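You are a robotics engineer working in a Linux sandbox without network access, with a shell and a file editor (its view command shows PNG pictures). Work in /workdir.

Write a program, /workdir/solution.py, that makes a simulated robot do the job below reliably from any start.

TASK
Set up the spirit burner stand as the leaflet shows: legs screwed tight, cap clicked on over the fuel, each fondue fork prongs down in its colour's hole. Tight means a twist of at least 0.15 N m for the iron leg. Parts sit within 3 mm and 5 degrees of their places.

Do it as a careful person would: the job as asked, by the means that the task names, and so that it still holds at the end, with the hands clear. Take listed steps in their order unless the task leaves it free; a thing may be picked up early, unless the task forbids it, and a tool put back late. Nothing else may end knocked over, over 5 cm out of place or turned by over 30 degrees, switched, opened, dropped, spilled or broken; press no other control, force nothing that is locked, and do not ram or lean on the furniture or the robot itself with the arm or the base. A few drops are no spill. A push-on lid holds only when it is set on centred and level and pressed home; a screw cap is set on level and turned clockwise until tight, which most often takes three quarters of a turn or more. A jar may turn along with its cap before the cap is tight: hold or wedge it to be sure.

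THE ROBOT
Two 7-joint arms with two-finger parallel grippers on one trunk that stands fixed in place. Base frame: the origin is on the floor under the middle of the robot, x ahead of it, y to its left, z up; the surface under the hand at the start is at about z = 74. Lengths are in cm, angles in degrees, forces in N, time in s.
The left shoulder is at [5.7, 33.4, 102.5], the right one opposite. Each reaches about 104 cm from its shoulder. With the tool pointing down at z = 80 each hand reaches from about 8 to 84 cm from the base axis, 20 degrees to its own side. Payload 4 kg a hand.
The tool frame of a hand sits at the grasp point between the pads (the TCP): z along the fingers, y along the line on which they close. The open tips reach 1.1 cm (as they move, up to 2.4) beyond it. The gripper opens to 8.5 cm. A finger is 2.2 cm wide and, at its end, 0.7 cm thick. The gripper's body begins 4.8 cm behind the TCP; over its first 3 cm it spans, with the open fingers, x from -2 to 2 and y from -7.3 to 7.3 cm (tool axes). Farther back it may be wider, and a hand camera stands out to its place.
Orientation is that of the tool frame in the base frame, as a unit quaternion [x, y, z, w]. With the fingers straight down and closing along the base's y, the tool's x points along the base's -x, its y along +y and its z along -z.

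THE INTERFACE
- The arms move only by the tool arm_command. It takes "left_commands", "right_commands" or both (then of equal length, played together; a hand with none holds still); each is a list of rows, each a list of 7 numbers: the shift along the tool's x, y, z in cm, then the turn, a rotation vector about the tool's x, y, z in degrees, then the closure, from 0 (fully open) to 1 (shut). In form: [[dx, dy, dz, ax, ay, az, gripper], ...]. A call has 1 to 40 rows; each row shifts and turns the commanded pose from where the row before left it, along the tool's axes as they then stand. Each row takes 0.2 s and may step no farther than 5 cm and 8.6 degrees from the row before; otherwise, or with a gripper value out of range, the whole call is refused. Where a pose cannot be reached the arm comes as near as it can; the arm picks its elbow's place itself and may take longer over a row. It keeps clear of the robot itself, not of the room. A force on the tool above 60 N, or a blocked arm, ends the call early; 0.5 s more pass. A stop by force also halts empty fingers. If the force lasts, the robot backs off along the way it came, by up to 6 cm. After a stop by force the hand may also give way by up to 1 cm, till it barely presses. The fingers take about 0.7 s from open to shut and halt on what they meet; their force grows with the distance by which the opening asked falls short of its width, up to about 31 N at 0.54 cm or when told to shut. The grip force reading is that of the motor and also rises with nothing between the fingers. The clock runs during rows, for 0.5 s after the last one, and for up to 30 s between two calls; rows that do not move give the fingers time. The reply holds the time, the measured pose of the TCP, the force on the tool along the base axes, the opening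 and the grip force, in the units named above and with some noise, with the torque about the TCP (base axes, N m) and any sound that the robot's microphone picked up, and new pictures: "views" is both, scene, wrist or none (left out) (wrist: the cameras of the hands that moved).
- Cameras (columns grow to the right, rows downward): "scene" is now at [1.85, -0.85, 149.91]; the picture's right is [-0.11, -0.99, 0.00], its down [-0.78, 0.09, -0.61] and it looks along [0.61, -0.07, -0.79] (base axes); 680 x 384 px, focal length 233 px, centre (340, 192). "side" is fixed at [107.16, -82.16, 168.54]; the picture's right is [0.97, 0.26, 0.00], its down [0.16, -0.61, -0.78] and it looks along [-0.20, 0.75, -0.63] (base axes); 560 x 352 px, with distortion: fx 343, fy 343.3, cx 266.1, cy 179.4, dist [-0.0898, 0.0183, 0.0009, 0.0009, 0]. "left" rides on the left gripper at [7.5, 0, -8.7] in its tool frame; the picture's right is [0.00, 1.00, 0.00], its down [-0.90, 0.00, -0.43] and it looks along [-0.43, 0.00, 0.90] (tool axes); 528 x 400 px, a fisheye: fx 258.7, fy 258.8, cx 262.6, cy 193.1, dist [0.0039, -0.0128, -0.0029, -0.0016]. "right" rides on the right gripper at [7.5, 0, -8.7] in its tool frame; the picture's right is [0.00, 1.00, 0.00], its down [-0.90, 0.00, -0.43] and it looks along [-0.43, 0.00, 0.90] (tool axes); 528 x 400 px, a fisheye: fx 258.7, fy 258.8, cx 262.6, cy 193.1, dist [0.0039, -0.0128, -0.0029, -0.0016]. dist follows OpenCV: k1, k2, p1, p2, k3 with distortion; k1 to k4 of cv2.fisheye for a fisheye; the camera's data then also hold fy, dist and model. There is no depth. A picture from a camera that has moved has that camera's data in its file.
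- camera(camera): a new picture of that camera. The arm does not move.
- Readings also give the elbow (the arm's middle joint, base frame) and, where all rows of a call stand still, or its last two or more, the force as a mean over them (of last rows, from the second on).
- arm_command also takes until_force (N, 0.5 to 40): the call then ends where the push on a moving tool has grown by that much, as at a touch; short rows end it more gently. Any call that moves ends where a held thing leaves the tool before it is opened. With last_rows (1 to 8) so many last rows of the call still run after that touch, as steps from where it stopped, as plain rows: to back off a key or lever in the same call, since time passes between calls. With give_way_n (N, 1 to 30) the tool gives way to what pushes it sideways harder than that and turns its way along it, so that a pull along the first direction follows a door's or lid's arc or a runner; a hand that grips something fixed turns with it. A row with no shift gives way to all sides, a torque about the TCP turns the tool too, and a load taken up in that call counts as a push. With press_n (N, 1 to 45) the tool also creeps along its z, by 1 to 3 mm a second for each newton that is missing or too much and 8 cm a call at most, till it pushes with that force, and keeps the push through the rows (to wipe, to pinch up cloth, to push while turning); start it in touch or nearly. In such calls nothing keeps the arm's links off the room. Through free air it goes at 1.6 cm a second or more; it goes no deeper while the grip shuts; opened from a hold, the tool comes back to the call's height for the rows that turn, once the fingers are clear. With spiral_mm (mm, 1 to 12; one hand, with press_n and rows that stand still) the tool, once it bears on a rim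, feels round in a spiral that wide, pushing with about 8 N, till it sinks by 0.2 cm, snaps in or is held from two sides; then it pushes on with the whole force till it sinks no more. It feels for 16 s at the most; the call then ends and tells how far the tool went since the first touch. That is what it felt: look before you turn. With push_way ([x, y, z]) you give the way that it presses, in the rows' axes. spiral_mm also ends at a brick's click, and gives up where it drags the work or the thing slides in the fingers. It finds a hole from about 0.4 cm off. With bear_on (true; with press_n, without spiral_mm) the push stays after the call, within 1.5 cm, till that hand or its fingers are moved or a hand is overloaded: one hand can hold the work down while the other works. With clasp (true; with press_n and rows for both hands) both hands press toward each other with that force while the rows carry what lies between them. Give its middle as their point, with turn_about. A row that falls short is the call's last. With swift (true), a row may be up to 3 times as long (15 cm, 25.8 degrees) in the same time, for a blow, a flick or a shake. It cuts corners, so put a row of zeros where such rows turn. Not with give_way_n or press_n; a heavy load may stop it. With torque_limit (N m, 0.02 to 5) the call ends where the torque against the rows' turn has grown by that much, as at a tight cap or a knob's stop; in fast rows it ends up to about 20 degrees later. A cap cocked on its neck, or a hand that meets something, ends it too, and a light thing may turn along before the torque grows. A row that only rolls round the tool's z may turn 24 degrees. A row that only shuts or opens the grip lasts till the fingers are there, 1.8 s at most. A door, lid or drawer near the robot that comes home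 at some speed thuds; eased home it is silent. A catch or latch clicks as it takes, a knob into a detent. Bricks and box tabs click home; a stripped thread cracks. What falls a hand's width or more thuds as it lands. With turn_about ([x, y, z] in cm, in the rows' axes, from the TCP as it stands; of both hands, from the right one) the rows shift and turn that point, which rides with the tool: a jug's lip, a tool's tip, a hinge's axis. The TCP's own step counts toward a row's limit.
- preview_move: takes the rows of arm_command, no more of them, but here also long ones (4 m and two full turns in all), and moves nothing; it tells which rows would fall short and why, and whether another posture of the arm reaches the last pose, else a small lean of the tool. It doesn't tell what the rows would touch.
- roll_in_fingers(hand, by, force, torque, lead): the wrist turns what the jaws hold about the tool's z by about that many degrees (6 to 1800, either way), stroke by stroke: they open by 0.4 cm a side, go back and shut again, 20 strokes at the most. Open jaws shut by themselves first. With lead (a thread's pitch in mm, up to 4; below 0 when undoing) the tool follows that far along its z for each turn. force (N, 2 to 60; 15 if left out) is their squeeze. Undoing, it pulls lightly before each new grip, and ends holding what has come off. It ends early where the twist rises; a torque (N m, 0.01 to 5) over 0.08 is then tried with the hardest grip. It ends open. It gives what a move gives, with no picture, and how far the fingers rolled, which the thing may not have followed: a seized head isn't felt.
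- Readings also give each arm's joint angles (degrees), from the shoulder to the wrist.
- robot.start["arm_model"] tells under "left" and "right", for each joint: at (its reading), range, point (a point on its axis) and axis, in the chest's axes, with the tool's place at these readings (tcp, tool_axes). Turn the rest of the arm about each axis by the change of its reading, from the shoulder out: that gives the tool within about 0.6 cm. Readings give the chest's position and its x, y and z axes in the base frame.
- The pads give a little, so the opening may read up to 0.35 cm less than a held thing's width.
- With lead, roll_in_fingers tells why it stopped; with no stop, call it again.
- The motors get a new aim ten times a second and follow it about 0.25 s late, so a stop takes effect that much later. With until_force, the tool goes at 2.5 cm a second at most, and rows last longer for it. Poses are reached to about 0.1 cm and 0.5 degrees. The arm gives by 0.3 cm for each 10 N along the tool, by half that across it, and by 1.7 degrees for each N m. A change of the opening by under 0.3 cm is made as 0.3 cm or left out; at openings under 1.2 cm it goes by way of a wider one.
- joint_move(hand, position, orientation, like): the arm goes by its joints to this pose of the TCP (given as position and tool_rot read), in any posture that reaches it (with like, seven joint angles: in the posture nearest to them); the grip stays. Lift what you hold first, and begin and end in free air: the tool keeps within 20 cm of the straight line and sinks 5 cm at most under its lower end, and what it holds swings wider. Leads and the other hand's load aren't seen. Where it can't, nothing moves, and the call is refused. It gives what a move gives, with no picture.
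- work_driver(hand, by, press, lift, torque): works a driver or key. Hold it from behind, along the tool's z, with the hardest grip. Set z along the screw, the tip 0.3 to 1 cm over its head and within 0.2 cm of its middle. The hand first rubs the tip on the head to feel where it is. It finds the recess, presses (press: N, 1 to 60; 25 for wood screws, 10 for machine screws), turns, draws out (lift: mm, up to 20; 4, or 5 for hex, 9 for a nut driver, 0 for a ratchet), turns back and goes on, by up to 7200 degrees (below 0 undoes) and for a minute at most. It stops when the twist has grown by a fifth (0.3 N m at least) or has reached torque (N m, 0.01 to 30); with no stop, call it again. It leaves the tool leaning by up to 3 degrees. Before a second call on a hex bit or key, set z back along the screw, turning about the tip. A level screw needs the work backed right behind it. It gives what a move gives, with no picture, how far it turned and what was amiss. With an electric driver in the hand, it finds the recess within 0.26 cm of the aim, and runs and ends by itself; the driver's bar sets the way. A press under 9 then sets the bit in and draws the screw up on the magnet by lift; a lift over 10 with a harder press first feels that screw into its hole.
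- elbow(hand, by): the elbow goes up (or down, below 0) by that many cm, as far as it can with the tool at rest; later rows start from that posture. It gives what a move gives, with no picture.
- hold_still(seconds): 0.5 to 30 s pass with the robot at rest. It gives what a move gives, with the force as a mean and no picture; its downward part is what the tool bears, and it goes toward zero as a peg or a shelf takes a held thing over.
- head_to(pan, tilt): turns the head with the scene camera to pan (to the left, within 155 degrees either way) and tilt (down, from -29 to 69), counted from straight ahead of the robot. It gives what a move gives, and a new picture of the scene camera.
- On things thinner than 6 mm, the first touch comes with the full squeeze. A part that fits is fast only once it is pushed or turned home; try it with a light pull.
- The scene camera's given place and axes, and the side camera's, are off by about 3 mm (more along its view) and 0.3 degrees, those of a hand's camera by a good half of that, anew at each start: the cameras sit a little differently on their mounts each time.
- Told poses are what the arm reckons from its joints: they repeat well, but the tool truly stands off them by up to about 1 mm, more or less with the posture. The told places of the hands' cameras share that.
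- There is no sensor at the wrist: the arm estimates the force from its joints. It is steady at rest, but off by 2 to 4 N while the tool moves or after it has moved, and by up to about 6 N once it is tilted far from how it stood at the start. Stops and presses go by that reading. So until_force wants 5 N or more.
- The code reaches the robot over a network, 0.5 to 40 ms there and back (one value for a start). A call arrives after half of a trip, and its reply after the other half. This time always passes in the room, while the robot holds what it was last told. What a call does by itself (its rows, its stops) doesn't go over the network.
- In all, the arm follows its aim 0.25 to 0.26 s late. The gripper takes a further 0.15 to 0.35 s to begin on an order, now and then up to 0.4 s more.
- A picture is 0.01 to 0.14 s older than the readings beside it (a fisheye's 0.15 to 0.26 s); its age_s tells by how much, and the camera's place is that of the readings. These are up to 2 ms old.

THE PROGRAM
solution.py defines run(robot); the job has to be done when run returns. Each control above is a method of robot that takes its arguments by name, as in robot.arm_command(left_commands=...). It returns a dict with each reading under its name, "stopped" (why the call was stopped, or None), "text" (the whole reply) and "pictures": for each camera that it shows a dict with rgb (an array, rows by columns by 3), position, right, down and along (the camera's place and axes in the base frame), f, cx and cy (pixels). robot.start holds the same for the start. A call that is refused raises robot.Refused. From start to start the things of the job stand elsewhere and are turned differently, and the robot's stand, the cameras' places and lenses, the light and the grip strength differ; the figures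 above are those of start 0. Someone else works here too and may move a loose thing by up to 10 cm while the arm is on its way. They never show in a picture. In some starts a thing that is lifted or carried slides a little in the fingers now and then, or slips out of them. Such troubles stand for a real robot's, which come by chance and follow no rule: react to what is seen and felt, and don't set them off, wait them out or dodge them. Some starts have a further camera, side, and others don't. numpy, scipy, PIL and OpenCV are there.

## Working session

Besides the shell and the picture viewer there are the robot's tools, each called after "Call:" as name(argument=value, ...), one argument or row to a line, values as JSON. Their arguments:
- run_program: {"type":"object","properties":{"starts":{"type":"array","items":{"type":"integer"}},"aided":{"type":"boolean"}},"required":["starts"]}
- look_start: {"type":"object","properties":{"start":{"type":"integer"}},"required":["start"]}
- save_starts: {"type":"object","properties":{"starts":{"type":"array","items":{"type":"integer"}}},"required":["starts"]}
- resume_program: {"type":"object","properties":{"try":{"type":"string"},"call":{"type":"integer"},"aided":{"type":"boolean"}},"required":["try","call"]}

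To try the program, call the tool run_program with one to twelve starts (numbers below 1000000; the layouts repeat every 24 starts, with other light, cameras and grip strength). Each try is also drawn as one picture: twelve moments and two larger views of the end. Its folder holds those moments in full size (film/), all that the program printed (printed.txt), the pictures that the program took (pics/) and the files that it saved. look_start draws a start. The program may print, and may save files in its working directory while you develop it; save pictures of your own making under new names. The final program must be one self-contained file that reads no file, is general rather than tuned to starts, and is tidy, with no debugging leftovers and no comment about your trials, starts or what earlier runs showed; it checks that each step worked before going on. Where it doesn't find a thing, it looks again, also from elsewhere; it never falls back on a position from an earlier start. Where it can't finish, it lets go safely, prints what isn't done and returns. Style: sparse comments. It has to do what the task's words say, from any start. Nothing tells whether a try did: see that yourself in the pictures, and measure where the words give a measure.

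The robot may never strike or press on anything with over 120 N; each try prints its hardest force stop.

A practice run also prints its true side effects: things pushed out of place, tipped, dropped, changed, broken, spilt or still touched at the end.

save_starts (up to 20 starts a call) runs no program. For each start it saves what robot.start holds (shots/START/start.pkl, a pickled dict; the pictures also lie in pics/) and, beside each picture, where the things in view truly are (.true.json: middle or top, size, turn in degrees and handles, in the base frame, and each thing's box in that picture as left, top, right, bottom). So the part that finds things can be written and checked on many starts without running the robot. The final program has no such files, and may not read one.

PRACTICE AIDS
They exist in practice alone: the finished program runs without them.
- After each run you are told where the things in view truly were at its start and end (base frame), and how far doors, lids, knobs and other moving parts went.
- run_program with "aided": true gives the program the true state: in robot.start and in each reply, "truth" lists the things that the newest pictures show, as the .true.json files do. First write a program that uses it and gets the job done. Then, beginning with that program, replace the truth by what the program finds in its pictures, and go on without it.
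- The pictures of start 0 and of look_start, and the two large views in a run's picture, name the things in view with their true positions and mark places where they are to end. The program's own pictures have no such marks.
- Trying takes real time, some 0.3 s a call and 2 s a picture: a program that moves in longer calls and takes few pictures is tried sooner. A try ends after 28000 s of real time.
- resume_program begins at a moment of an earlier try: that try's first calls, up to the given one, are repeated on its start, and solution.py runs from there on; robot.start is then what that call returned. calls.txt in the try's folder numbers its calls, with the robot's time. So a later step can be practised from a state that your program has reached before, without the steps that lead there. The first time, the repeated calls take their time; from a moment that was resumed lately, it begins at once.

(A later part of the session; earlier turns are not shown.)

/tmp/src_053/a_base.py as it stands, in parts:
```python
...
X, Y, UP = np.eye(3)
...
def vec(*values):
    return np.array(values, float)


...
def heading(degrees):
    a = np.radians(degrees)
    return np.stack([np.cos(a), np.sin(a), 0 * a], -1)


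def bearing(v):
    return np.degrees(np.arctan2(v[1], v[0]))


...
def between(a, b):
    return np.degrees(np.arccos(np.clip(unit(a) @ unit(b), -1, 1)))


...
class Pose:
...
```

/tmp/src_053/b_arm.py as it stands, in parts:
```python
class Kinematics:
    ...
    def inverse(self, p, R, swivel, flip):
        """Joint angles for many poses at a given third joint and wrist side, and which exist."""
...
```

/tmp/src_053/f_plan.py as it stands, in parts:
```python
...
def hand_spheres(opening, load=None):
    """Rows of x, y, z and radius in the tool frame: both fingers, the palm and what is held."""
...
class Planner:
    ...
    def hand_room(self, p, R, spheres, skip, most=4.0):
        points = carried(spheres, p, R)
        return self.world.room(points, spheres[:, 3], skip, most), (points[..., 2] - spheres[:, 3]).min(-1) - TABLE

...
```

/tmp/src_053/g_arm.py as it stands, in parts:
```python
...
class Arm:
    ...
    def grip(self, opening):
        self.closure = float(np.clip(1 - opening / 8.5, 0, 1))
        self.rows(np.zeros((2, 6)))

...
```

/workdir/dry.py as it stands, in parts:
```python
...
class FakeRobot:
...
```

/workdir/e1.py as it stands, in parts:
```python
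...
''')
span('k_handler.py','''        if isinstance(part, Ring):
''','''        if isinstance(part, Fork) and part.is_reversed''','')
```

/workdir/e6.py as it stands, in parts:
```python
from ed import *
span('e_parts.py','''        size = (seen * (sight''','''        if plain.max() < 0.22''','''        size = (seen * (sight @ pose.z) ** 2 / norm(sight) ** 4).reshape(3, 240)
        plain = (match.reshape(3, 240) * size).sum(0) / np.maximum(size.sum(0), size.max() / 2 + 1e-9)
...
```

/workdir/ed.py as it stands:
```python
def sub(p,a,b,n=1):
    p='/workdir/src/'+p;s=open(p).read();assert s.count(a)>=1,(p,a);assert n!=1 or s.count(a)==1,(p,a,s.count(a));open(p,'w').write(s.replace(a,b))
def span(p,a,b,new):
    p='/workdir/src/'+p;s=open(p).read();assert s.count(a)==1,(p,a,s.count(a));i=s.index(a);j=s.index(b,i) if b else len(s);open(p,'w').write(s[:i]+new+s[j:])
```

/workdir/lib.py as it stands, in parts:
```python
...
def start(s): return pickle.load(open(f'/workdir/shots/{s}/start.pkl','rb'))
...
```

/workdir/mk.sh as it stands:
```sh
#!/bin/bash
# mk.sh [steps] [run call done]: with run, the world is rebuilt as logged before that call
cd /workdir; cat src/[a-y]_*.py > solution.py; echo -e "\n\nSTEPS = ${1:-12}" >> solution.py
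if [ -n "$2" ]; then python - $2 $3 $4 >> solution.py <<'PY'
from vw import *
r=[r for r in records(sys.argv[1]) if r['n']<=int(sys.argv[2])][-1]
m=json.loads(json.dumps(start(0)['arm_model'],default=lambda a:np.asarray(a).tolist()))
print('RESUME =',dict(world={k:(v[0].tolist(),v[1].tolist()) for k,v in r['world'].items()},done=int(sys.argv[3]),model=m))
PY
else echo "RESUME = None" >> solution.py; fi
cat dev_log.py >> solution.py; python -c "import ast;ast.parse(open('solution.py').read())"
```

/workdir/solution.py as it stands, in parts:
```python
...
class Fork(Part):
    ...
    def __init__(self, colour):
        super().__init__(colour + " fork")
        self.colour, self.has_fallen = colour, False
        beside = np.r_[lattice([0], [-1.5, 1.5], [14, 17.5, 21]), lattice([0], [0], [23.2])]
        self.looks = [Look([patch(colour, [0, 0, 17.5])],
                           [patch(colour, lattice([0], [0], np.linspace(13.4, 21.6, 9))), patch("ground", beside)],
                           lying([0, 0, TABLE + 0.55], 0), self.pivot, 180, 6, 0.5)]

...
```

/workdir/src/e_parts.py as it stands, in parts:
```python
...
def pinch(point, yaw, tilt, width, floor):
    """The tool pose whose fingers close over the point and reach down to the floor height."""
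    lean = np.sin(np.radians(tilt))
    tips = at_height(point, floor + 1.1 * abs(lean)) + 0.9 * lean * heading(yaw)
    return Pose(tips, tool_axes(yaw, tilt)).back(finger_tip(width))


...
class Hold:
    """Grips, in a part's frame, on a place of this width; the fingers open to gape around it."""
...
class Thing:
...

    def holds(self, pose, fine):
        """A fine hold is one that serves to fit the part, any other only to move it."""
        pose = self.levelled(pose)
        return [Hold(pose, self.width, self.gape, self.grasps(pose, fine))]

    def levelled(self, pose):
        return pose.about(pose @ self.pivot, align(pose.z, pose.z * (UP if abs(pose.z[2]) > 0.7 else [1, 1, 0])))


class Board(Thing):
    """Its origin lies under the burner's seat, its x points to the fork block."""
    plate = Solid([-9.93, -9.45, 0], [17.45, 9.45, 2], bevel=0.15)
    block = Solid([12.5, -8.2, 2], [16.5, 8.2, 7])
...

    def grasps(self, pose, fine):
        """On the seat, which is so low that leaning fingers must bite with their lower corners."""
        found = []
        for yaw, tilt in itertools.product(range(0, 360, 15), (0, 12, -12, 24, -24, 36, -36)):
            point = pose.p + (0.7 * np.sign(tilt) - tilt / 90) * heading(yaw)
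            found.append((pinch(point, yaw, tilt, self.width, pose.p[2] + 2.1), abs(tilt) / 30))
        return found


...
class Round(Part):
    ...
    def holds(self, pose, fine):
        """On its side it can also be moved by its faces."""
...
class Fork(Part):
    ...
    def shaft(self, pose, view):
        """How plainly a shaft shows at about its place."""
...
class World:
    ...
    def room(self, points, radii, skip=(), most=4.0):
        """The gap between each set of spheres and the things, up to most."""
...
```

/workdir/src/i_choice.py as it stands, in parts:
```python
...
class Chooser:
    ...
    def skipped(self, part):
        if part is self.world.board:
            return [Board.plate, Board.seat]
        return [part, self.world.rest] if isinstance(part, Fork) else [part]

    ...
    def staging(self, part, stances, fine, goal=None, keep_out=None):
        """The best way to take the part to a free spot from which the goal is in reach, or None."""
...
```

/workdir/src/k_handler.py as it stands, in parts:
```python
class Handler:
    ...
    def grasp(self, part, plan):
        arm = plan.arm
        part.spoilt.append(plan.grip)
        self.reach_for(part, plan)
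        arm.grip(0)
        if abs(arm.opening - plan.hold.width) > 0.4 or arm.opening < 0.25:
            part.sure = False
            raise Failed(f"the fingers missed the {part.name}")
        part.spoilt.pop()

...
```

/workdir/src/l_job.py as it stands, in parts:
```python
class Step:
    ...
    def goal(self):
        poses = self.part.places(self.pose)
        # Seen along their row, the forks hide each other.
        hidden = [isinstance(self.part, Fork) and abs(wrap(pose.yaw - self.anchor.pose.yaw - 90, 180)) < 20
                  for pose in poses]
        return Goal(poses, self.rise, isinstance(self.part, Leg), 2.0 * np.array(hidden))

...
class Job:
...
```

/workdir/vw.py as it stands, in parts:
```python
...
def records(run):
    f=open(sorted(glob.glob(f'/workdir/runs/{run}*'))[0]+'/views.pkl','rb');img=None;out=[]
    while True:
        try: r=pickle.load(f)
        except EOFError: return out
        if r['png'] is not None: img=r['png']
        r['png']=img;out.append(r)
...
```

```bash
cd /workdir && cat > e7.py <<'E'
from ed import *
sub('e_parts.py','''    def grasps(self, pose, fine):
        """A fine one leans toward the prongs''','''    def holds(self, pose, fine):
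        """Where it has fallen close beside something, barely open fingers may still find room."""
        if fine or not self.has_fallen:
            return super().holds(pose, fine)
        pose, grasps = self.levelled(pose), []
        for along, aside, tilt, side in itertools.product((14.2, 16.6, 19), (0, 0.2, -0.2), (0, 20, -20), (0, 180)):
            point = pose @ (along * UP) + aside * heading(bearing(pose.z) + 90)
            grasps.append((pinch(point, bearing(pose.z) + side, tilt, self.width, point[2] - 0.42), 2 + 4 * abs(aside)))
        return [*super().holds(pose, fine), Hold(pose, self.width, 1.8, grasps)]

    def grasps(self, pose, fine):
        """A fine one leans toward the prongs''')
E
python e7.py; awk 'length>120' src/*.py; cat > t98.py <<'E'
from dry import *
from vw import records
R=records('054_start191');r=[r for r in R if r['name']=='green fork' and r['kind']=='locate'][-1]
job=Job(FakeRobot(start(23)));w=job.world;w.low,w.high=vec(24,-62),vec(104,66)
for a in job.arms: job.link.readings[a.hand+'_joint angles']=a.planner.parked
for t in w.things: t.pose,t.sure=Pose(*r['world'][t.name]),True
f,b=w.forks[2:];f.has_fallen=True;step=job.steps[10]
def show_plan(lab):
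    t=time.time();plan=job.chooser.staging(f,f.laid,False,step.goal())
    print(lab,plan and (plan.arm.hand,plan.hold.gape,round(plan.cost,1),(plan.grip.p).round(2)),round(time.time()-t,1))
show_plan('logged')
for sep in (2.6,2.3,2.1,1.9):
    f.pose=b.pose+sep*heading(bearing(b.pose.z)-90);show_plan(sep)
E
python t98.py; grep -n "slipped" -B8 runs/054_start193/log.txt | head -5 >/dev/null; grep -n "yellow fork" runs/054_start193/log.txt | cut -d: -f2- | cut -c1-150 | sed -n '3,42p'
```

```text
logged None 0.0
2.6 ('right', 1.8, np.float64(9.4), array([-2.23,  0.  , 18.48])) 24.0
2.3 ('right', 1.8, np.float64(10.4), array([-2.23, -0.2 , 18.48])) 17.1
2.1 None 0.0
1.9 None 0.0
[1299s c671] grasp yellow fork left cost 7.2 tilt 15 to [49.    8.   74.55]
[1308s c676]   locate yellow fork True 0.78/153 at [76.49 20.54 74.89] by [ 1.   -0.09 -1.21] 3.0deg
[1313s c679]   locate yellow fork True 0.79/144 at [75.44 20.59 76.1 ] by [-1.04  0.05  1.21] 3.0deg
[1313s c679] !! 1313 s: the yellow fork has moved
[1323s c685] grasp yellow fork left cost 7.2 tilt 0 to [49.    8.   74.55]
[1336s c691]   locate yellow fork True 0.86/153 at [75.4 20.6 76.1] by [-0.04  0.01 -0.  ] 0.4deg
[1339s c694]   locate yellow fork True 0.83/151 at [75.43 20.6  76.1 ] by [ 0.03  0.   -0.  ] 0.4deg
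[1342s c697]   locate yellow fork True 0.77/134 at [75.32 20.61 76.1 ] by [-0.11  0.01  0.  ] 0.4deg
[1350s c705]     fit yellow fork hand 0.94/96 [ 0.02  0.01 -0.  ] 0.1deg
[1358s c710]     fit yellow fork hand 0.70/99 [ 0.03  0.05 -0.  ] 0.1deg
[1358s c710]     fit yellow fork hand 0.84/98 [ 0.02  0.05 -0.01] 0.3deg
[1365s c716]   LOWERED yellow fork -0.14 off [-0.02  0.  ] F [-0.5 -1.7  2.2]
[1369s c720]   locate yellow fork True 0.90/153 at [48.92 25.6  74.55] by [-0.08  0.1  -0.  ] 0.6deg
[1369s c720] grasp yellow fork left cost 4.2 tilt 45 to [47.04 -2.29 76.05]
[1392s c726]   locate yellow fork True 1.00/153 at [48.94 25.51 74.55] by [ 0.02 -0.09  0.  ] 0.4deg
[1395s c729]   locate yellow fork True 1.00/129 at [48.94 25.54 74.55] by [-0.    0.03  0.  ] 0.0deg
[1398s c732]   locate yellow fork True 0.98/101 at [48.95 25.55 74.55] by [ 0.01  0.01 -0.  ] 0.3deg
[1405s c740]     fit yellow fork hand 0.97/59 [ 0.   -0.01  0.  ] 0.1deg
[1416s c747]     fit yellow fork hand 0.43/53 [ 0.01 -0.01  0.15] 0.0deg
[1416s c747]     fit yellow fork hand 0.57/53 [ 0.02 -0.03  0.16] 0.4deg
[1416s c747]     fit yellow fork hand 0.56/52 [ 0.01 -0.02 -0.63] 0.4deg
[1416s c747]     fit yellow fork hand 0.56/52 [ 0.01 -0.02 -1.43] 0.3deg
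[1416s c747]     fit yellow fork hand 0.36/44 [ 0.02 -0.03  0.96] 0.2deg
[1416s c747]     fit yellow fork hand 0.57/53 [ 0.02 -0.03  0.96] 0.4deg
[1416s c747]     fit yellow fork hand 0.28/75 [ 0.03 -0.05 -0.86] 0.3deg
[1418s c750]     fit yellow fork hand 0.42/50 [ 0.01 -0.01  0.05] 0.0deg
[1418s c750]     fit yellow fork hand 0.42/50 [ 0.   -0.    0.05] 0.1deg
[1418s c750]     fit yellow fork hand 0.42/50 [ 0.   -0.   -0.75] 0.1deg
[1418s c750]     fit yellow fork hand 0.12/42 [ 0.01 -0.01  0.  ] 0.0deg
[1418s c750]     fit yellow fork hand 0.12/42 [ 0.01 -0.01 -0.07] 0.0deg
[1418s c750]     fit yellow fork hand 0.42/50 [ 0.   -0.01  0.85] 0.1deg
[1418s c750]     fit yellow fork hand 0.22/67 [-0.    0.   -0.35] 0.1deg
[1424s c756]   LOWERED yellow fork 5.03 off [0.04 0.18] F [0.4 1.2 1.8]
[1426s c759]     fit yellow fork hand 0.54/50 [-0.    0.   -0.03] 0.0deg
[1426s c759]     fit yellow fork hand 0.54/50 [-0.01  0.01 -0.04] 0.2deg
[1426s c759]     fit yellow fork hand 0.54/50 [-0.01  0.02 -0.84] 0.2deg
[1426s c759]     fit yellow fork hand 0.31/42 [ 0.02 -0.03  0.  ] 0.1deg
[1426s c759]     fit yellow fork hand 0.29/42 [ 0.02 -0.03  0.54] 0.2deg
[1426s c759]     fit yellow fork hand 0.54/50 [-0.01  0.    0.76] 0.2deg
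[1426s c759]     fit yellow fork hand 0.34/65 [-0.01  0.01 -0.16] 0.2deg
```

```bash
cd /workdir && cat >> t98.py <<'E'
E
sed -i '/^show_plan/,$d' t98.py && cat >> t98.py <<'E'
for z in (13,14.2,16.6,19,22): print(z,(b.pose.inverse()@(f.pose@(z*UP))).round(2))
h=f.holds(f.pose,False)[1];T=[f.pose@g for g in h.grips]
gap=job.arms[0].planner.hand_room(np.array([t.p for t in T]),np.array([t.R for t in T]),hand_spheres(1.8),job.chooser.skipped(f))[0]
print(gap.reshape(3,3,6).max(2))
E
python t98.py; python vw.py 054_start193 740 747 750 759
```

```text
13 [-0.   -2.3  12.43]
14.2 [-0.   -2.17 13.62]
16.6 [-0.   -1.91 16.01]
19 [-0.   -1.64 18.39]
22 [-0.   -1.32 21.37]
[[-0.097 -0.296  0.102]
 [-0.36  -0.517 -0.161]
 [-0.581 -0.704 -0.413]]
```

View /workdir/v/a.png

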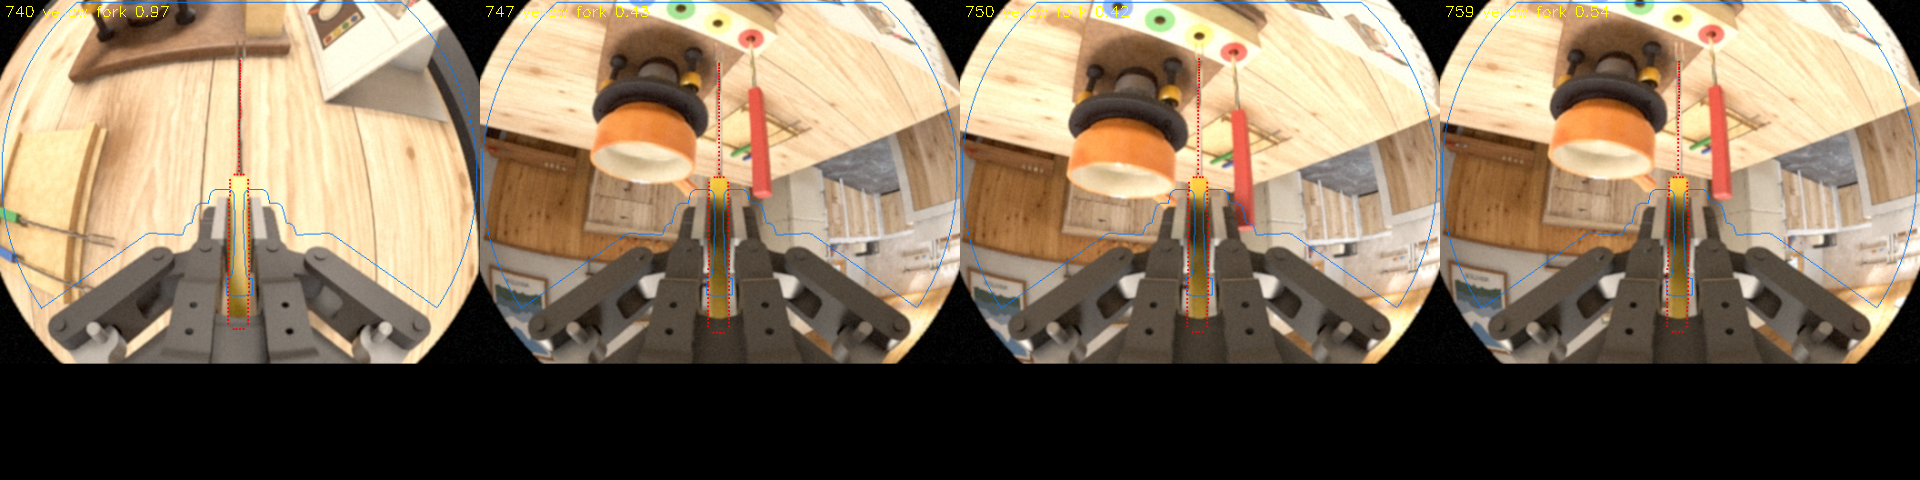

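```bash
cd /workdir && cat > e8.py <<'E'
from ed import *
span('e_parts.py','''    def holds(self, pose, fine):
        """Where it has fallen close''','''    def grasps(self, pose, fine):
        """A fine one leans toward''','''    def holds(self, pose, fine):
        """Where it has fallen close beside something, barely open fingers may find room at its handle or shaft."""
        holds, pose = super().holds(pose, fine), self.levelled(pose)
        yaw, narrow = bearing(pose.z), ((self.width, 1.8, (14.2, 19)), (0.36, 1.25, (11.3, 8.5)))
        for width, gape, places in narrow * (self.has_fallen and not fine):
            grasps = []
            for along, aside, tilt, side in itertools.product(places, (0, 0.2, -0.2), (0, 20, -20), (0, 180)):
                point = pose @ (along * UP) + aside * heading(yaw + 90)
                grasps.append((pinch(point, yaw + side, tilt, width, point[2] - 0.42), 3 + 4 * abs(aside)))
            holds.append(Hold(pose, width, gape, grasps))
        return holds

''')
sub('k_handler.py','arm.opening < 0.25','arm.opening < 0.18')
E
python e8.py; awk 'length>120' src/*.py; sed -i '/^for z in (13/,$d' t98.py; cat >> t98.py <<'E'
show_plan('logged')
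for sep in (2.1,1.8,1.6):
    f.pose=b.pose+sep*heading(bearing(b.pose.z)-90);show_plan(sep)
E
python t98.py; grep -h "missed" -B1 runs/05*/log.txt | grep grasped | head; grep -n "" runs/054_start191/calls.txt | sed -n '820,834p'
```

```text
logged ('right', 1.25, np.float64(9.6), array([-2. ,  0. ,  8.5])) 21.6
2.1 ('right', 1.25, np.float64(10.3), array([-2. ,  0. , 11.3])) 17.3
1.8 ('right', 1.25, np.float64(11.5), array([-2. , -0.2, 11.3])) 6.1
1.6 None 0.0
820:820 1479.1 s joint_move
821:821 1480.5 s arm_command
822:822 1483.0 s arm_command
823:823 1485.0 s joint_move
824:824 1487.7 s joint_move
825:825 1491.1 s joint_move
826:826 1494.1 s joint_move
827:827 1497.1 s joint_move
828:828 1498.1 s head_to
829:829 1498.1 s camera
830:830 1500.0 s arm_command
831:831 1502.4 s joint_move
832:832 1503.4 s hold_still
833:833 1503.4 s camera
834:834 1504.7 s arm_command
```

```bash
cd /workdir && ./mk.sh 12 054_start191 833 10 && sed -i 's/self.colour, self.has_fallen = colour, False/self.colour, self.has_fallen = colour, colour == "green"/' solution.py
```

```text
(no output)
```

Call:
resume_program(
  try="054_start191",
  call=833,
  aided=true,
)

```text
start 191: the program ran to its end; ended at 1832 s after 180 calls; force stops 0; side effects: none; picture: runs/055_start191/film.png
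truly, at the start (base frame, cm): fondue board middle [61.6, 0.1, 77.5], turned -93.0 degrees; burner cup middle [90.8, -27.5, 75.2], turned -111.0 degrees; fuel tin middle [78.9, 3.8, 75.4], turned -11.0 degrees; pot ring middle [54.9, 41.3, 74.7], turned 47.0 degrees; small caquelon middle [80.9, 43.4, 77.4], turned -50.0 degrees; red dipping fork middle [64.8, -20.8, 76.1], turned -84.0 degrees; yellow dipping fork middle [65.2, -24.9, 76.1], turned -84.0 degrees; green dipping fork middle [65.6, -29.1, 76.1], turned -84.0 degrees; blue dipping fork middle [66.0, -33.3, 76.1], turned -84.0 degrees; iron leg middle [75.6, 19.5, 75.3], turned 86.0 degrees; iron leg middle [61.0, 25.3, 75.3], turned 159.0 degrees; iron leg middle [47.1, -1.3, 75.3], turned 98.0 degrees; burner cap middle [58.5, -43.6, 75.1], turned -58.0 degrees; fork rest middle [63.4, -27.2, 75.0], turned -84.0 degrees
truly, at the end (base frame, cm): fondue board middle [61.5, 0.3, 77.5], turned -93.0 degrees; burner cup middle [61.7, 4.1, 77.2], turned -13.0 degrees; fuel tin middle [61.8, 4.2, 77.8], turned 33.0 degrees; pot ring middle [61.6, 4.1, 85.3], turned -93.0 degrees; small caquelon middle [59.1, 6.5, 88.9], turned 137.0 degrees; red dipping fork middle [55.5, -9.8, 87.0], turned 116.0 degrees; yellow dipping fork middle [58.7, -10.8, 87.0], turned -18.0 degrees; green dipping fork middle [62.8, -9.9, 87.0], turned -78.0 degrees; blue dipping fork middle [67.0, -10.1, 87.0], turned 177.0 degrees; iron leg middle [68.1, 3.7, 80.7], turned 88.0 degrees; iron leg middle [58.8, 9.8, 80.7], turned 91.0 degrees; iron leg middle [58.2, -1.3, 80.7], turned 77.0 degrees; burner cap middle [61.7, 4.1, 78.5], turned -5.0 degrees
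1554 s: the green fork has moved
1585 s: the green fork has moved
end 1832 s, cpu 45 s, calls 180
```

```bash
cd /workdir && cut -c1-150 runs/055_start191/log.txt | grep -v "fit \|leaflet" | head -30; grep -n "caquelon" runs/054_start191/log.txt | cut -d: -f2- | cut -c1-140 | tail -16
```

```text
[1514s c14] survey unsure: [] missing: []
[1514s c14] grasp green fork right cost 9.6 tilt 0 to [39.5  -0.74 74.55]
[1551s c19]   locate green fork True 0.89/131 at [ 59.08 -32.17  75.32] by [-0.88 -0.3  -0.78] 1.5deg
[1554s c22]   locate green fork True 0.79/115 at [ 59.19 -32.13  75.2 ] by [ 0.11  0.04 -0.12] 7.1deg
[1554s c22] !! 1554 s: the green fork has moved
[1567s c28] survey unsure: [] missing: []
[1567s c28] grasp green fork right cost 9.9 tilt 9 to [39.5  -0.74 74.55]
[1585s c33]   locate green fork True 0.93/153 at [ 59.45 -32.07  75.38] by [0.26 0.06 0.17] 8.4deg
[1585s c33] !! 1585 s: the green fork has moved
[1598s c39] survey unsure: [] missing: []
[1598s c39] grasp green fork right cost 11.3 tilt 20 to [39.5  -0.74 74.55]
[1609s c44]   locate green fork True 0.96/117 at [ 60.17 -31.89  75.34] by [ 0.72  0.18 -0.04] 5.4deg
[1613s c47]   locate green fork True 0.93/98 at [ 59.96 -31.95  76.1 ] by [-0.21 -0.06  0.76] 5.6deg
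[1616s c50]   locate green fork True 0.82/90 at [ 60.02 -31.96  76.1 ] by [ 0.06 -0.01  0.  ] 0.1deg
[1620s c55]   grasped 0.43
[1646s c71]   LOWERED green fork -0.18 off [0.03 0.01] F [ 0.4 -2.5 -0.6]
[1649s c75]   locate green fork True 0.90/105 at [ 48.4  -15.89  74.55] by [ 0.15  0.01 -0.  ] 0.5deg
[1649s c75] grasp green fork right cost 3.7 tilt 45 to [ 62.93 -10.35  76.05]
[1668s c84]   locate green fork True 0.97/153 at [ 48.31 -15.75  74.55] by [-0.09  0.14 -0.  ] 0.2deg
[1671s c87]   locate green fork True 1.00/129 at [ 48.35 -15.8   74.55] by [ 0.04 -0.05  0.  ] 0.2deg
[1674s c90]   locate green fork True 0.90/101 at [ 48.37 -15.77  74.55] by [ 0.02  0.03 -0.  ] 0.1deg
[1679s c95]   grasped 1.12
[1711s c113]   LOWERED green fork -0.02 off [0.03 0.11] F [ 1.7 -1.2 -0.7]
[1724s c123]   locate green fork True 0.90/144 at [62.66 -9.37 93.52] by [-0.15  1.12 -0.03] 8.1deg
[1724s c123] DONE green fork [14.55  2.13  2.06] -165.0 lean 4.0
[1741s c128] survey unsure: [] missing: []
[1741s c128] grasp blue fork right cost 5.6 tilt 40 to [ 66.81 -10.69  76.05]
[1759s c134]   locate blue fork True 0.94/153 at [ 59.72 -33.88  76.1 ] by [ 0.18 -0.15 -0.  ] 0.5deg
[1762s c137]   locate blue fork True 0.92/129 at [ 59.66 -33.9   76.1 ] by [-0.06 -0.02  0.  ] 0.2deg
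[1765s c140]   locate blue fork True 0.94/99 at [ 59.71 -33.89  76.1 ] by [ 0.06  0.01 -0.  ] 0.1deg
[1239s c646]   locate caquelon True 0.89/140 at [61.79  3.74 91.83] by [-0.   -0.05  0.04] 0.1deg
[1242s c649]   locate caquelon True 0.79/130 at [61.79  3.73 91.84] by [ 0.   -0.    0.01] 0.2deg
[1249s c657]     fit caquelon hand 0.70/106 [-0.1  -0.07 -0.02] 0.3deg
[1249s c657]     fit caquelon hand 0.75/106 [-0.02 -0.05 -0.14] 0.9deg
[1249s c657]     fit caquelon hand 0.75/108 [-0.09 -0.06  0.81] 0.6deg
[1249s c657]     fit caquelon hand 0.71/105 [ 0.13 -0.01  1.28] 1.8deg
[1249s c657]     fit caquelon hand 0.20/120 [ 0.21 -0.17 -0.23] 4.6deg
[1249s c657]     fit caquelon hand 0.75/108 [-0.14 -0.08 -0.75] 0.8deg
[1249s c657]     fit caquelon hand 0.44/105 [-0.21 -0.07 -0.98] 11.4deg
[1251s c660]     fit caquelon hand 0.77/106 [-0.   -0.01 -0.  ] 0.2deg
[1251s c660]     fit caquelon hand 0.77/108 [-0.01 -0.01  0.03] 0.5deg
[1254s c663]     fit caquelon hand 0.74/106 [-0. -0.  0.] 0.1deg
[1254s c663]     fit caquelon hand 0.75/108 [-0.   -0.    0.02] 0.4deg
[1261s c669]   LOWERED caquelon 0.12 off [-0.07  0.01] F [-0.4 -0.9 -1.7]
[1265s c673]   locate caquelon True 0.81/145 at [61.79  4.28 91.32] by [0.15 0.04 0.  ] 0.2deg
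[1265s c673] DONE caquelon [-0.04  0.15 11.32] -129.8 lean 0.0
```

```bash
cd /workdir && grep -n "1204 s" -B16 runs/054_start191/log.txt | grep -v "fit " | cut -d- -f2- | cut -c1-150; echo; grep "851 s" -B44 runs/054_start184/log.txt | grep -v "  fit " | cut -c1-150; echo; grep "214 s" -B40 runs/054_start194/log.txt | grep -v "  fit " | cut -c1-150 | tail -24
```

```text
[1158s c602]   LOWERED caquelon 0.87 off [1.19 0.66] F [ 0.6  1.7 -2.5]
[1164s c603]   spiral ['the left tool went since the first touch: [-0.18, -0.63, -1.16]']
[1167s c607]   locate caquelon False 0.29/135 at [61.7   4.17 91.32] by [ 0.09 -0.07  0.  ] 2.6deg
[1193s c617]   locate caquelon True 0.64/205 at [61.89  3.71 91.32] by [ 0.21 -0.5   0.  ] 2.2deg
[1200s c620]   locate caquelon True 0.71/181 at [62.33  3.44 91.32] by [ 0.68 -0.79  0.  ] 3.3deg
[1204s c623]   locate caquelon False 0.43/178 at [61.96  3.75 91.32] by [ 0.18 -0.57  0.  ] 2.9deg
230:[1204s c623] !! 1204 s: the caquelon is not seen in its place

[758s c393] survey unsure: [] missing: []
[758s c393] grasp leg 3 left cost 6.7 tilt 25 to [61. 21. 74.]
[770s c399]   locate leg 3 True 0.99/133 at [57.09 21.18 75.25] by [-0.1  -0.03 -0.  ] 0.0deg
[774s c402]   locate leg 3 True 0.84/125 at [57.06 21.15 75.25] by [-0.03 -0.03  0.  ] 0.0deg
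[777s c405]   locate leg 3 True 0.90/116 at [57.05 21.18 75.25] by [-0.    0.03  0.  ] 0.1deg
[781s c410]   grasped 2.58
[792s c416]   stopped joint_move stopped (left hand): the held thing left the tool; the commanded pose is now the measured one
[792s c416]   SWING the left arm was stopped: stopped (left hand): the held thing left the tool; the commanded pose is now the measured one [-25.8  66
[800s c423]   LOWERED leg 3 0.95 off [0.   0.04] F [-0.9  1.2 17.5]
[800s c423] !! 800 s: the leg 3 met something on the way down
[810s c432]   LOWERED leg 3 0.94 off [-0.03 -0.07] F [-3.7  2.4 20.4]
[814s c435] !! the leg 3 met something on the way down
[818s c439]   LANDED [('iron leg', [51.1, 21.4, 75.3], 90), ('iron leg', [46.3, -3.6, 80.7], 0), ('iron leg', [56.3, -8.4, 80.7], 0)]
[818s c439] leaflet 0.73 [81.75  1.76] -176
[818s c439] survey unsure: [('leg 3', [51.0, 21.0])] missing: []
[827s c444]   locate leg 3 True 0.90/140 at [51.11 21.38 75.25] by [ 0.36  0.08 -0.  ] 2.4deg
[827s c444] grasp leg 3 left cost 7.2 tilt 35 to [67. 12. 74.]
[839s c450]   locate leg 3 True 0.80/128 at [51.07 21.47 75.25] by [-0.04  0.09 -0.  ] 0.0deg
[842s c453]   locate leg 3 True 0.79/112 at [51.07 21.46 75.25] by [-0.01 -0.01 -0.  ] 0.1deg
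[846s c456]   locate leg 3 True 0.68/100 at [51.08 21.46 75.25] by [0.01 0.   0.  ] 0.5deg
[850s c461]   grasped 2.58
[851s c462]   stopped arm_command stopped in row 5 (left hand): the held thing left the tool; the commanded pose is now the measured one
[851s c462] !! 851 s: the leg 3 slipped out of the fingers

[114s c68] grasp burner cup left cost 3.5 tilt 0 to [63.44 -6.1  76.  ]
[121s c73]   locate burner cup True 0.94/143 at [47.48  2.47 76.  ] by [-0.05 -0.1   0.  ] 0.0deg
[124s c76]   locate burner cup True 0.85/144 at [49.94  9.48 76.  ] by [2.46 7.01 0.  ] 0.0deg
[124s c76] !! 124 s: the burner cup has moved
[140s c83] leaflet 0.61 [42.03 -2.86] 0
[140s c83] survey unsure: [] missing: []
[140s c83] grasp burner cup right cost 3.1 tilt 0 to [63.44 -6.1  76.  ]
[150s c89]   locate burner cup True 0.90/143 at [50.02  9.48 76.  ] by [ 0.08 -0.   -0.  ] 0.0deg
[154s c92]   locate burner cup True 0.94/143 at [50.03  9.48 76.  ] by [ 0.02 -0.   -0.  ] 0.0deg
[157s c95]   locate burner cup True 0.95/133 at [50.11  9.46 76.  ] by [ 0.08 -0.01  0.  ] 0.0deg
[162s c100]   grasped 4.96
[167s c105]   stopped joint_move stopped (right hand): the held thing left the tool; the commanded pose is now the measured one
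[167s c105]   SWING the burner cup slipped out of the fingers [ 14.4  39.6 -40.   77.   23.3  70.3 135.9] [  2.07  24.65 -46.35  86.84  18.11  76.27 1
[167s c105] !! 167 s: the burner cup slipped out of the fingers
[177s c111]   LANDED [('burner cup', [48.8, 1.1, 75.2], 0)]
[177s c111] leaflet 0.61 [42.02 -2.85] 0
[177s c111] survey unsure: [('burner cup', [49.0, 4.0])] missing: []
[185s c116]   locate burner cup True 0.93/144 at [48.73  0.97 76.  ] by [-0.65 -3.11 -0.  ] 0.0deg
[185s c116] grasp burner cup left cost 3.3 tilt 0 to [63.44 -6.1  76.  ]
[196s c120]   locate burner cup True 0.92/143 at [48.73  0.98 76.  ] by [-0.    0.01 -0.  ] 0.0deg
[202s c123]   locate burner cup True 0.96/143 at [48.77  0.98 76.  ] by [0.03 0.   0.  ] 0.0deg
[206s c126]   locate burner cup True 0.95/111 at [48.79  1.01 76.  ] by [0.03 0.03 0.  ] 0.0deg
[211s c131]   grasped 4.87
[214s c133] !! 214 s: the burner cup slipped out of the fingers
```

```bash
cd /workdir && grep -n "1204 s" -B34 runs/054_start191/log.txt | cut -d- -f2- | cut -c1-120 | head -30; python vw.py 054_start191 588:caq 593:caq 596:caq 607:caq 2>&1 | tail -1
```

```text
[1094s c552]     fit pot ring hand 0.78/105 [-0.01 -0.01  0.01] 0.2deg
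[1094s c552]     fit board aim 0.95/64 [-0.03  0.06 -0.  ] 0.2deg
[1097s c555]     fit pot ring hand 0.83/106 [ 0.01 -0.   -0.  ] 0.1deg
[1097s c555]     fit pot ring hand 0.83/106 [ 0.01 -0.   -0.  ] 0.1deg
[1097s c555]     fit board aim 0.97/117 [ 0.    0.02 -0.  ] 0.0deg
[1103s c561]   LOWERED pot ring 0.03 off [ 0.1  -0.03] F [ 2.2 -0.1  1.1]
[1107s c565]   locate pot ring True 0.91/139 at [61.67  4.13 84.5 ] by [ 0.03 -0.04 -0.  ] 0.2deg
[1107s c565] DONE pot ring [ 0.   0.  10.5] -0.0 lean 0.0
[1113s c569] leaflet 0.76 [83.73  2.05] 178
[1113s c569] survey unsure: [] missing: []
[1113s c569] grasp caquelon left cost 3.6 tilt 0 to [61.64  4.17 85.32]
[1120s c574]   locate caquelon True 0.72/154 at [78.53 46.04 80.  ] by [-0.06 -0.03 -0.  ] 0.1deg
[1123s c577]   locate caquelon True 0.59/139 at [78.48 46.02 80.  ] by [-0.05 -0.02 -0.  ] 0.1deg
[1127s c580]   locate caquelon True 0.75/125 at [78.52 46.1  80.  ] by [ 0.04  0.08 -0.  ] 0.5deg
[1131s c585]   grasped 0.49
[1134s c588]     fit caquelon hand 0.11/99 [-0.01  0.02  0.01] 0.2deg
[1134s c588]     fit caquelon hand 0.20/100 [-0.02 -0.69  0.12] 10.5deg
[1134s c588]     fit caquelon hand 0.29/114 [-0.   -0.25 -0.16] 11.2deg
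[1134s c588]     fit caquelon hand 0.39/114 [ 0.06 -0.17 -0.27] 3.2deg
[1134s c588]     fit caquelon hand 0.82/119 [-0.22 -0.05  0.23] 10.6deg
[1148s c593]     fit caquelon hand 0.29/119 [ 0.04 -0.06  0.19] 2.0deg
[1148s c593]     fit caquelon hand 0.80/118 [ 0.09  0.1  -0.37] 4.5deg
[1148s c593]     fit board aim 0.77/31 [-0.04  0.02 -0.  ] 0.0deg
[1148s c593]     fit pot ring aim 0.17/24 [ 0.  0. -0.] 0.0deg
[1151s c596]     fit caquelon hand 0.25/119 [-0.    0.01 -0.02] 0.2deg
[1151s c596]     fit caquelon hand 0.78/120 [ 0.1   0.06 -0.83] 7.9deg
[1151s c596]     fit board aim 0.79/70 [ 0.01  0.01 -0.  ] 0.0deg
[1151s c596]     fit pot ring aim 0.33/54 [ 0.04 -0.09 -0.  ] 0.0deg
[1158s c602]   LOWERED caquelon 0.87 off [1.19 0.66] F [ 0.6  1.7 -2.5]
[1164s c603]   spiral ['the left tool went since the first touch: [-0.18, -0.63, -1.16]']
```

View /workdir/v/a.png

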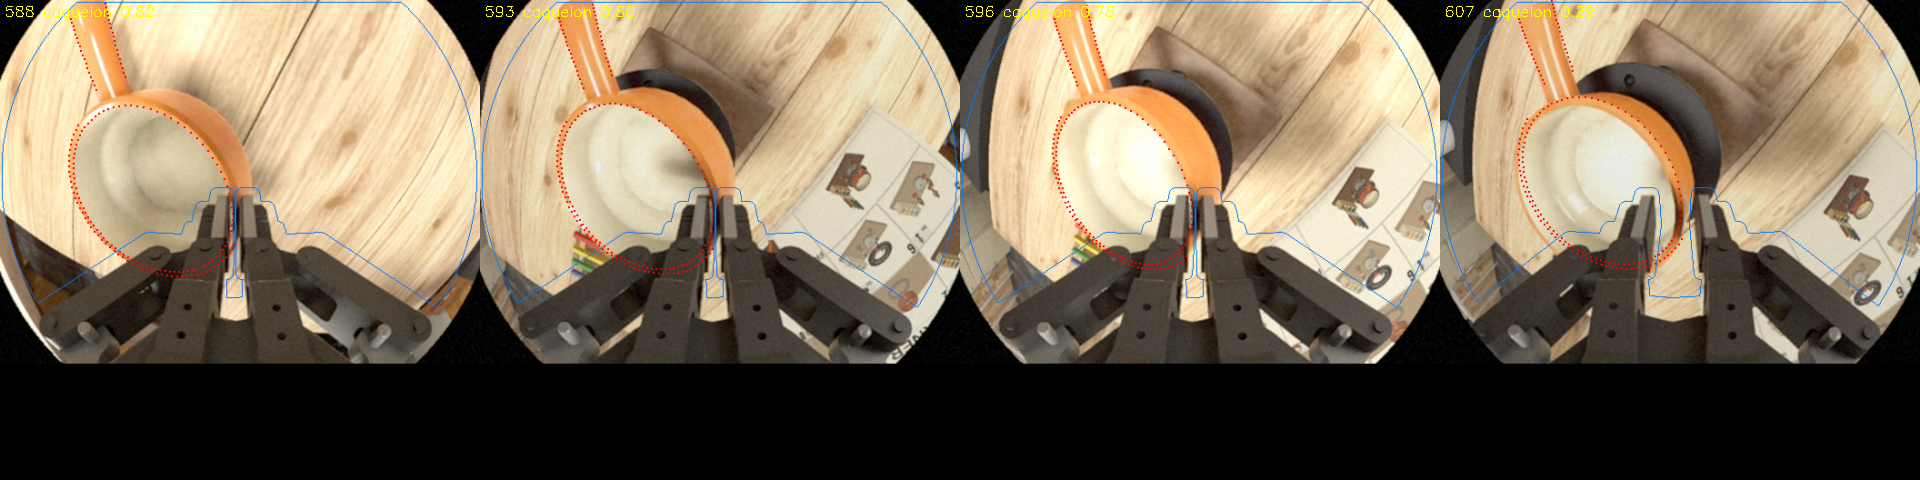

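```bash
cd /workdir && python - <<'E'
from vw import *
for d in sorted(glob.glob('runs/05[234]*')):
    R=records(d[5:]);out={}
    for r in R:
        if r['name']=='caquelon' and r['kind']=='fit':
            T=[t for t in r['truth'] or [] if 'caq' in t['name']]
            if T: out[r['n']]=f"{T[0]['tilt']}({between(Pose(*r['tool']).z,-UP):.0f})"
    print(d[5:8],d[-3:],' '.join(out.values()),end=' | ')
E
```

```text
052 168 0(0) 2(0) 0(2) | 052 169  | 052 170 0(0) 0(0) 0(0) | 052 171 1(0) 1(0) 0(1) | 052 172 0(0) 1(0) 1(0) | 052 173 1(0) 1(0) 0(0) | 052 174 0(0) 0(0) 0(0) | 052 175 0(0) 0(0) 0(0) | 052 176 0(0) 0(0) 0(0) | 052 177 1(0) 0(0) 0(0) | 052 178 1(0) 0(0) 0(0) 0(0) | 052 179 0(12) 1(12) 0(12) | 053 169 0(0) 1(0) 0(0) | 053 171 0(0) 1(0) 0(0) | 053 180 1(0) 0(0) 0(0) | 053 181 0(0) 0(0) 0(0) | 053 182 1(12) 0(12) 0(12) | 053 183 1(0) 0(0) 0(0) | 053 184 0(24) 1(24) 0(24) | 053 185 0(0) 0(0) 1(0) | 053 186 1(1) 1(0) 0(1) | 053 187 0(0) 1(0) 0(1) | 053 188 1(12) 1(12) 0(12) | 053 189 0(12) 1(12) 0(0) 0(0) 0(0) | 054 184 0(24) 1(24) 1(23) | 054 186 1(1) 0(0) 0(0) | 054 190 1(24) 0(24) 1(24) | 054 191 11(0) 15(0) 13(10) 5(5) 0(0) 0(0) | 054 192 1(0) 0(0) 0(0) | 054 193 1(0) 4(0) 0(4) | 054 194 1(0) 0(0) 0(0) | 054 195 1(1) 1(0) 0(1) | 054 196 1(0) 0(0) 1(1) | 054 197 0(0) 0(0) 1(0) | 054 198 0(0) 0(0) 0(0) | 054 199 1(0) 1(0) 1(1) | 
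```

```bash
cd /workdir && cp -r src /tmp/src_056 && ./mk.sh
```

```text
(no output)
```

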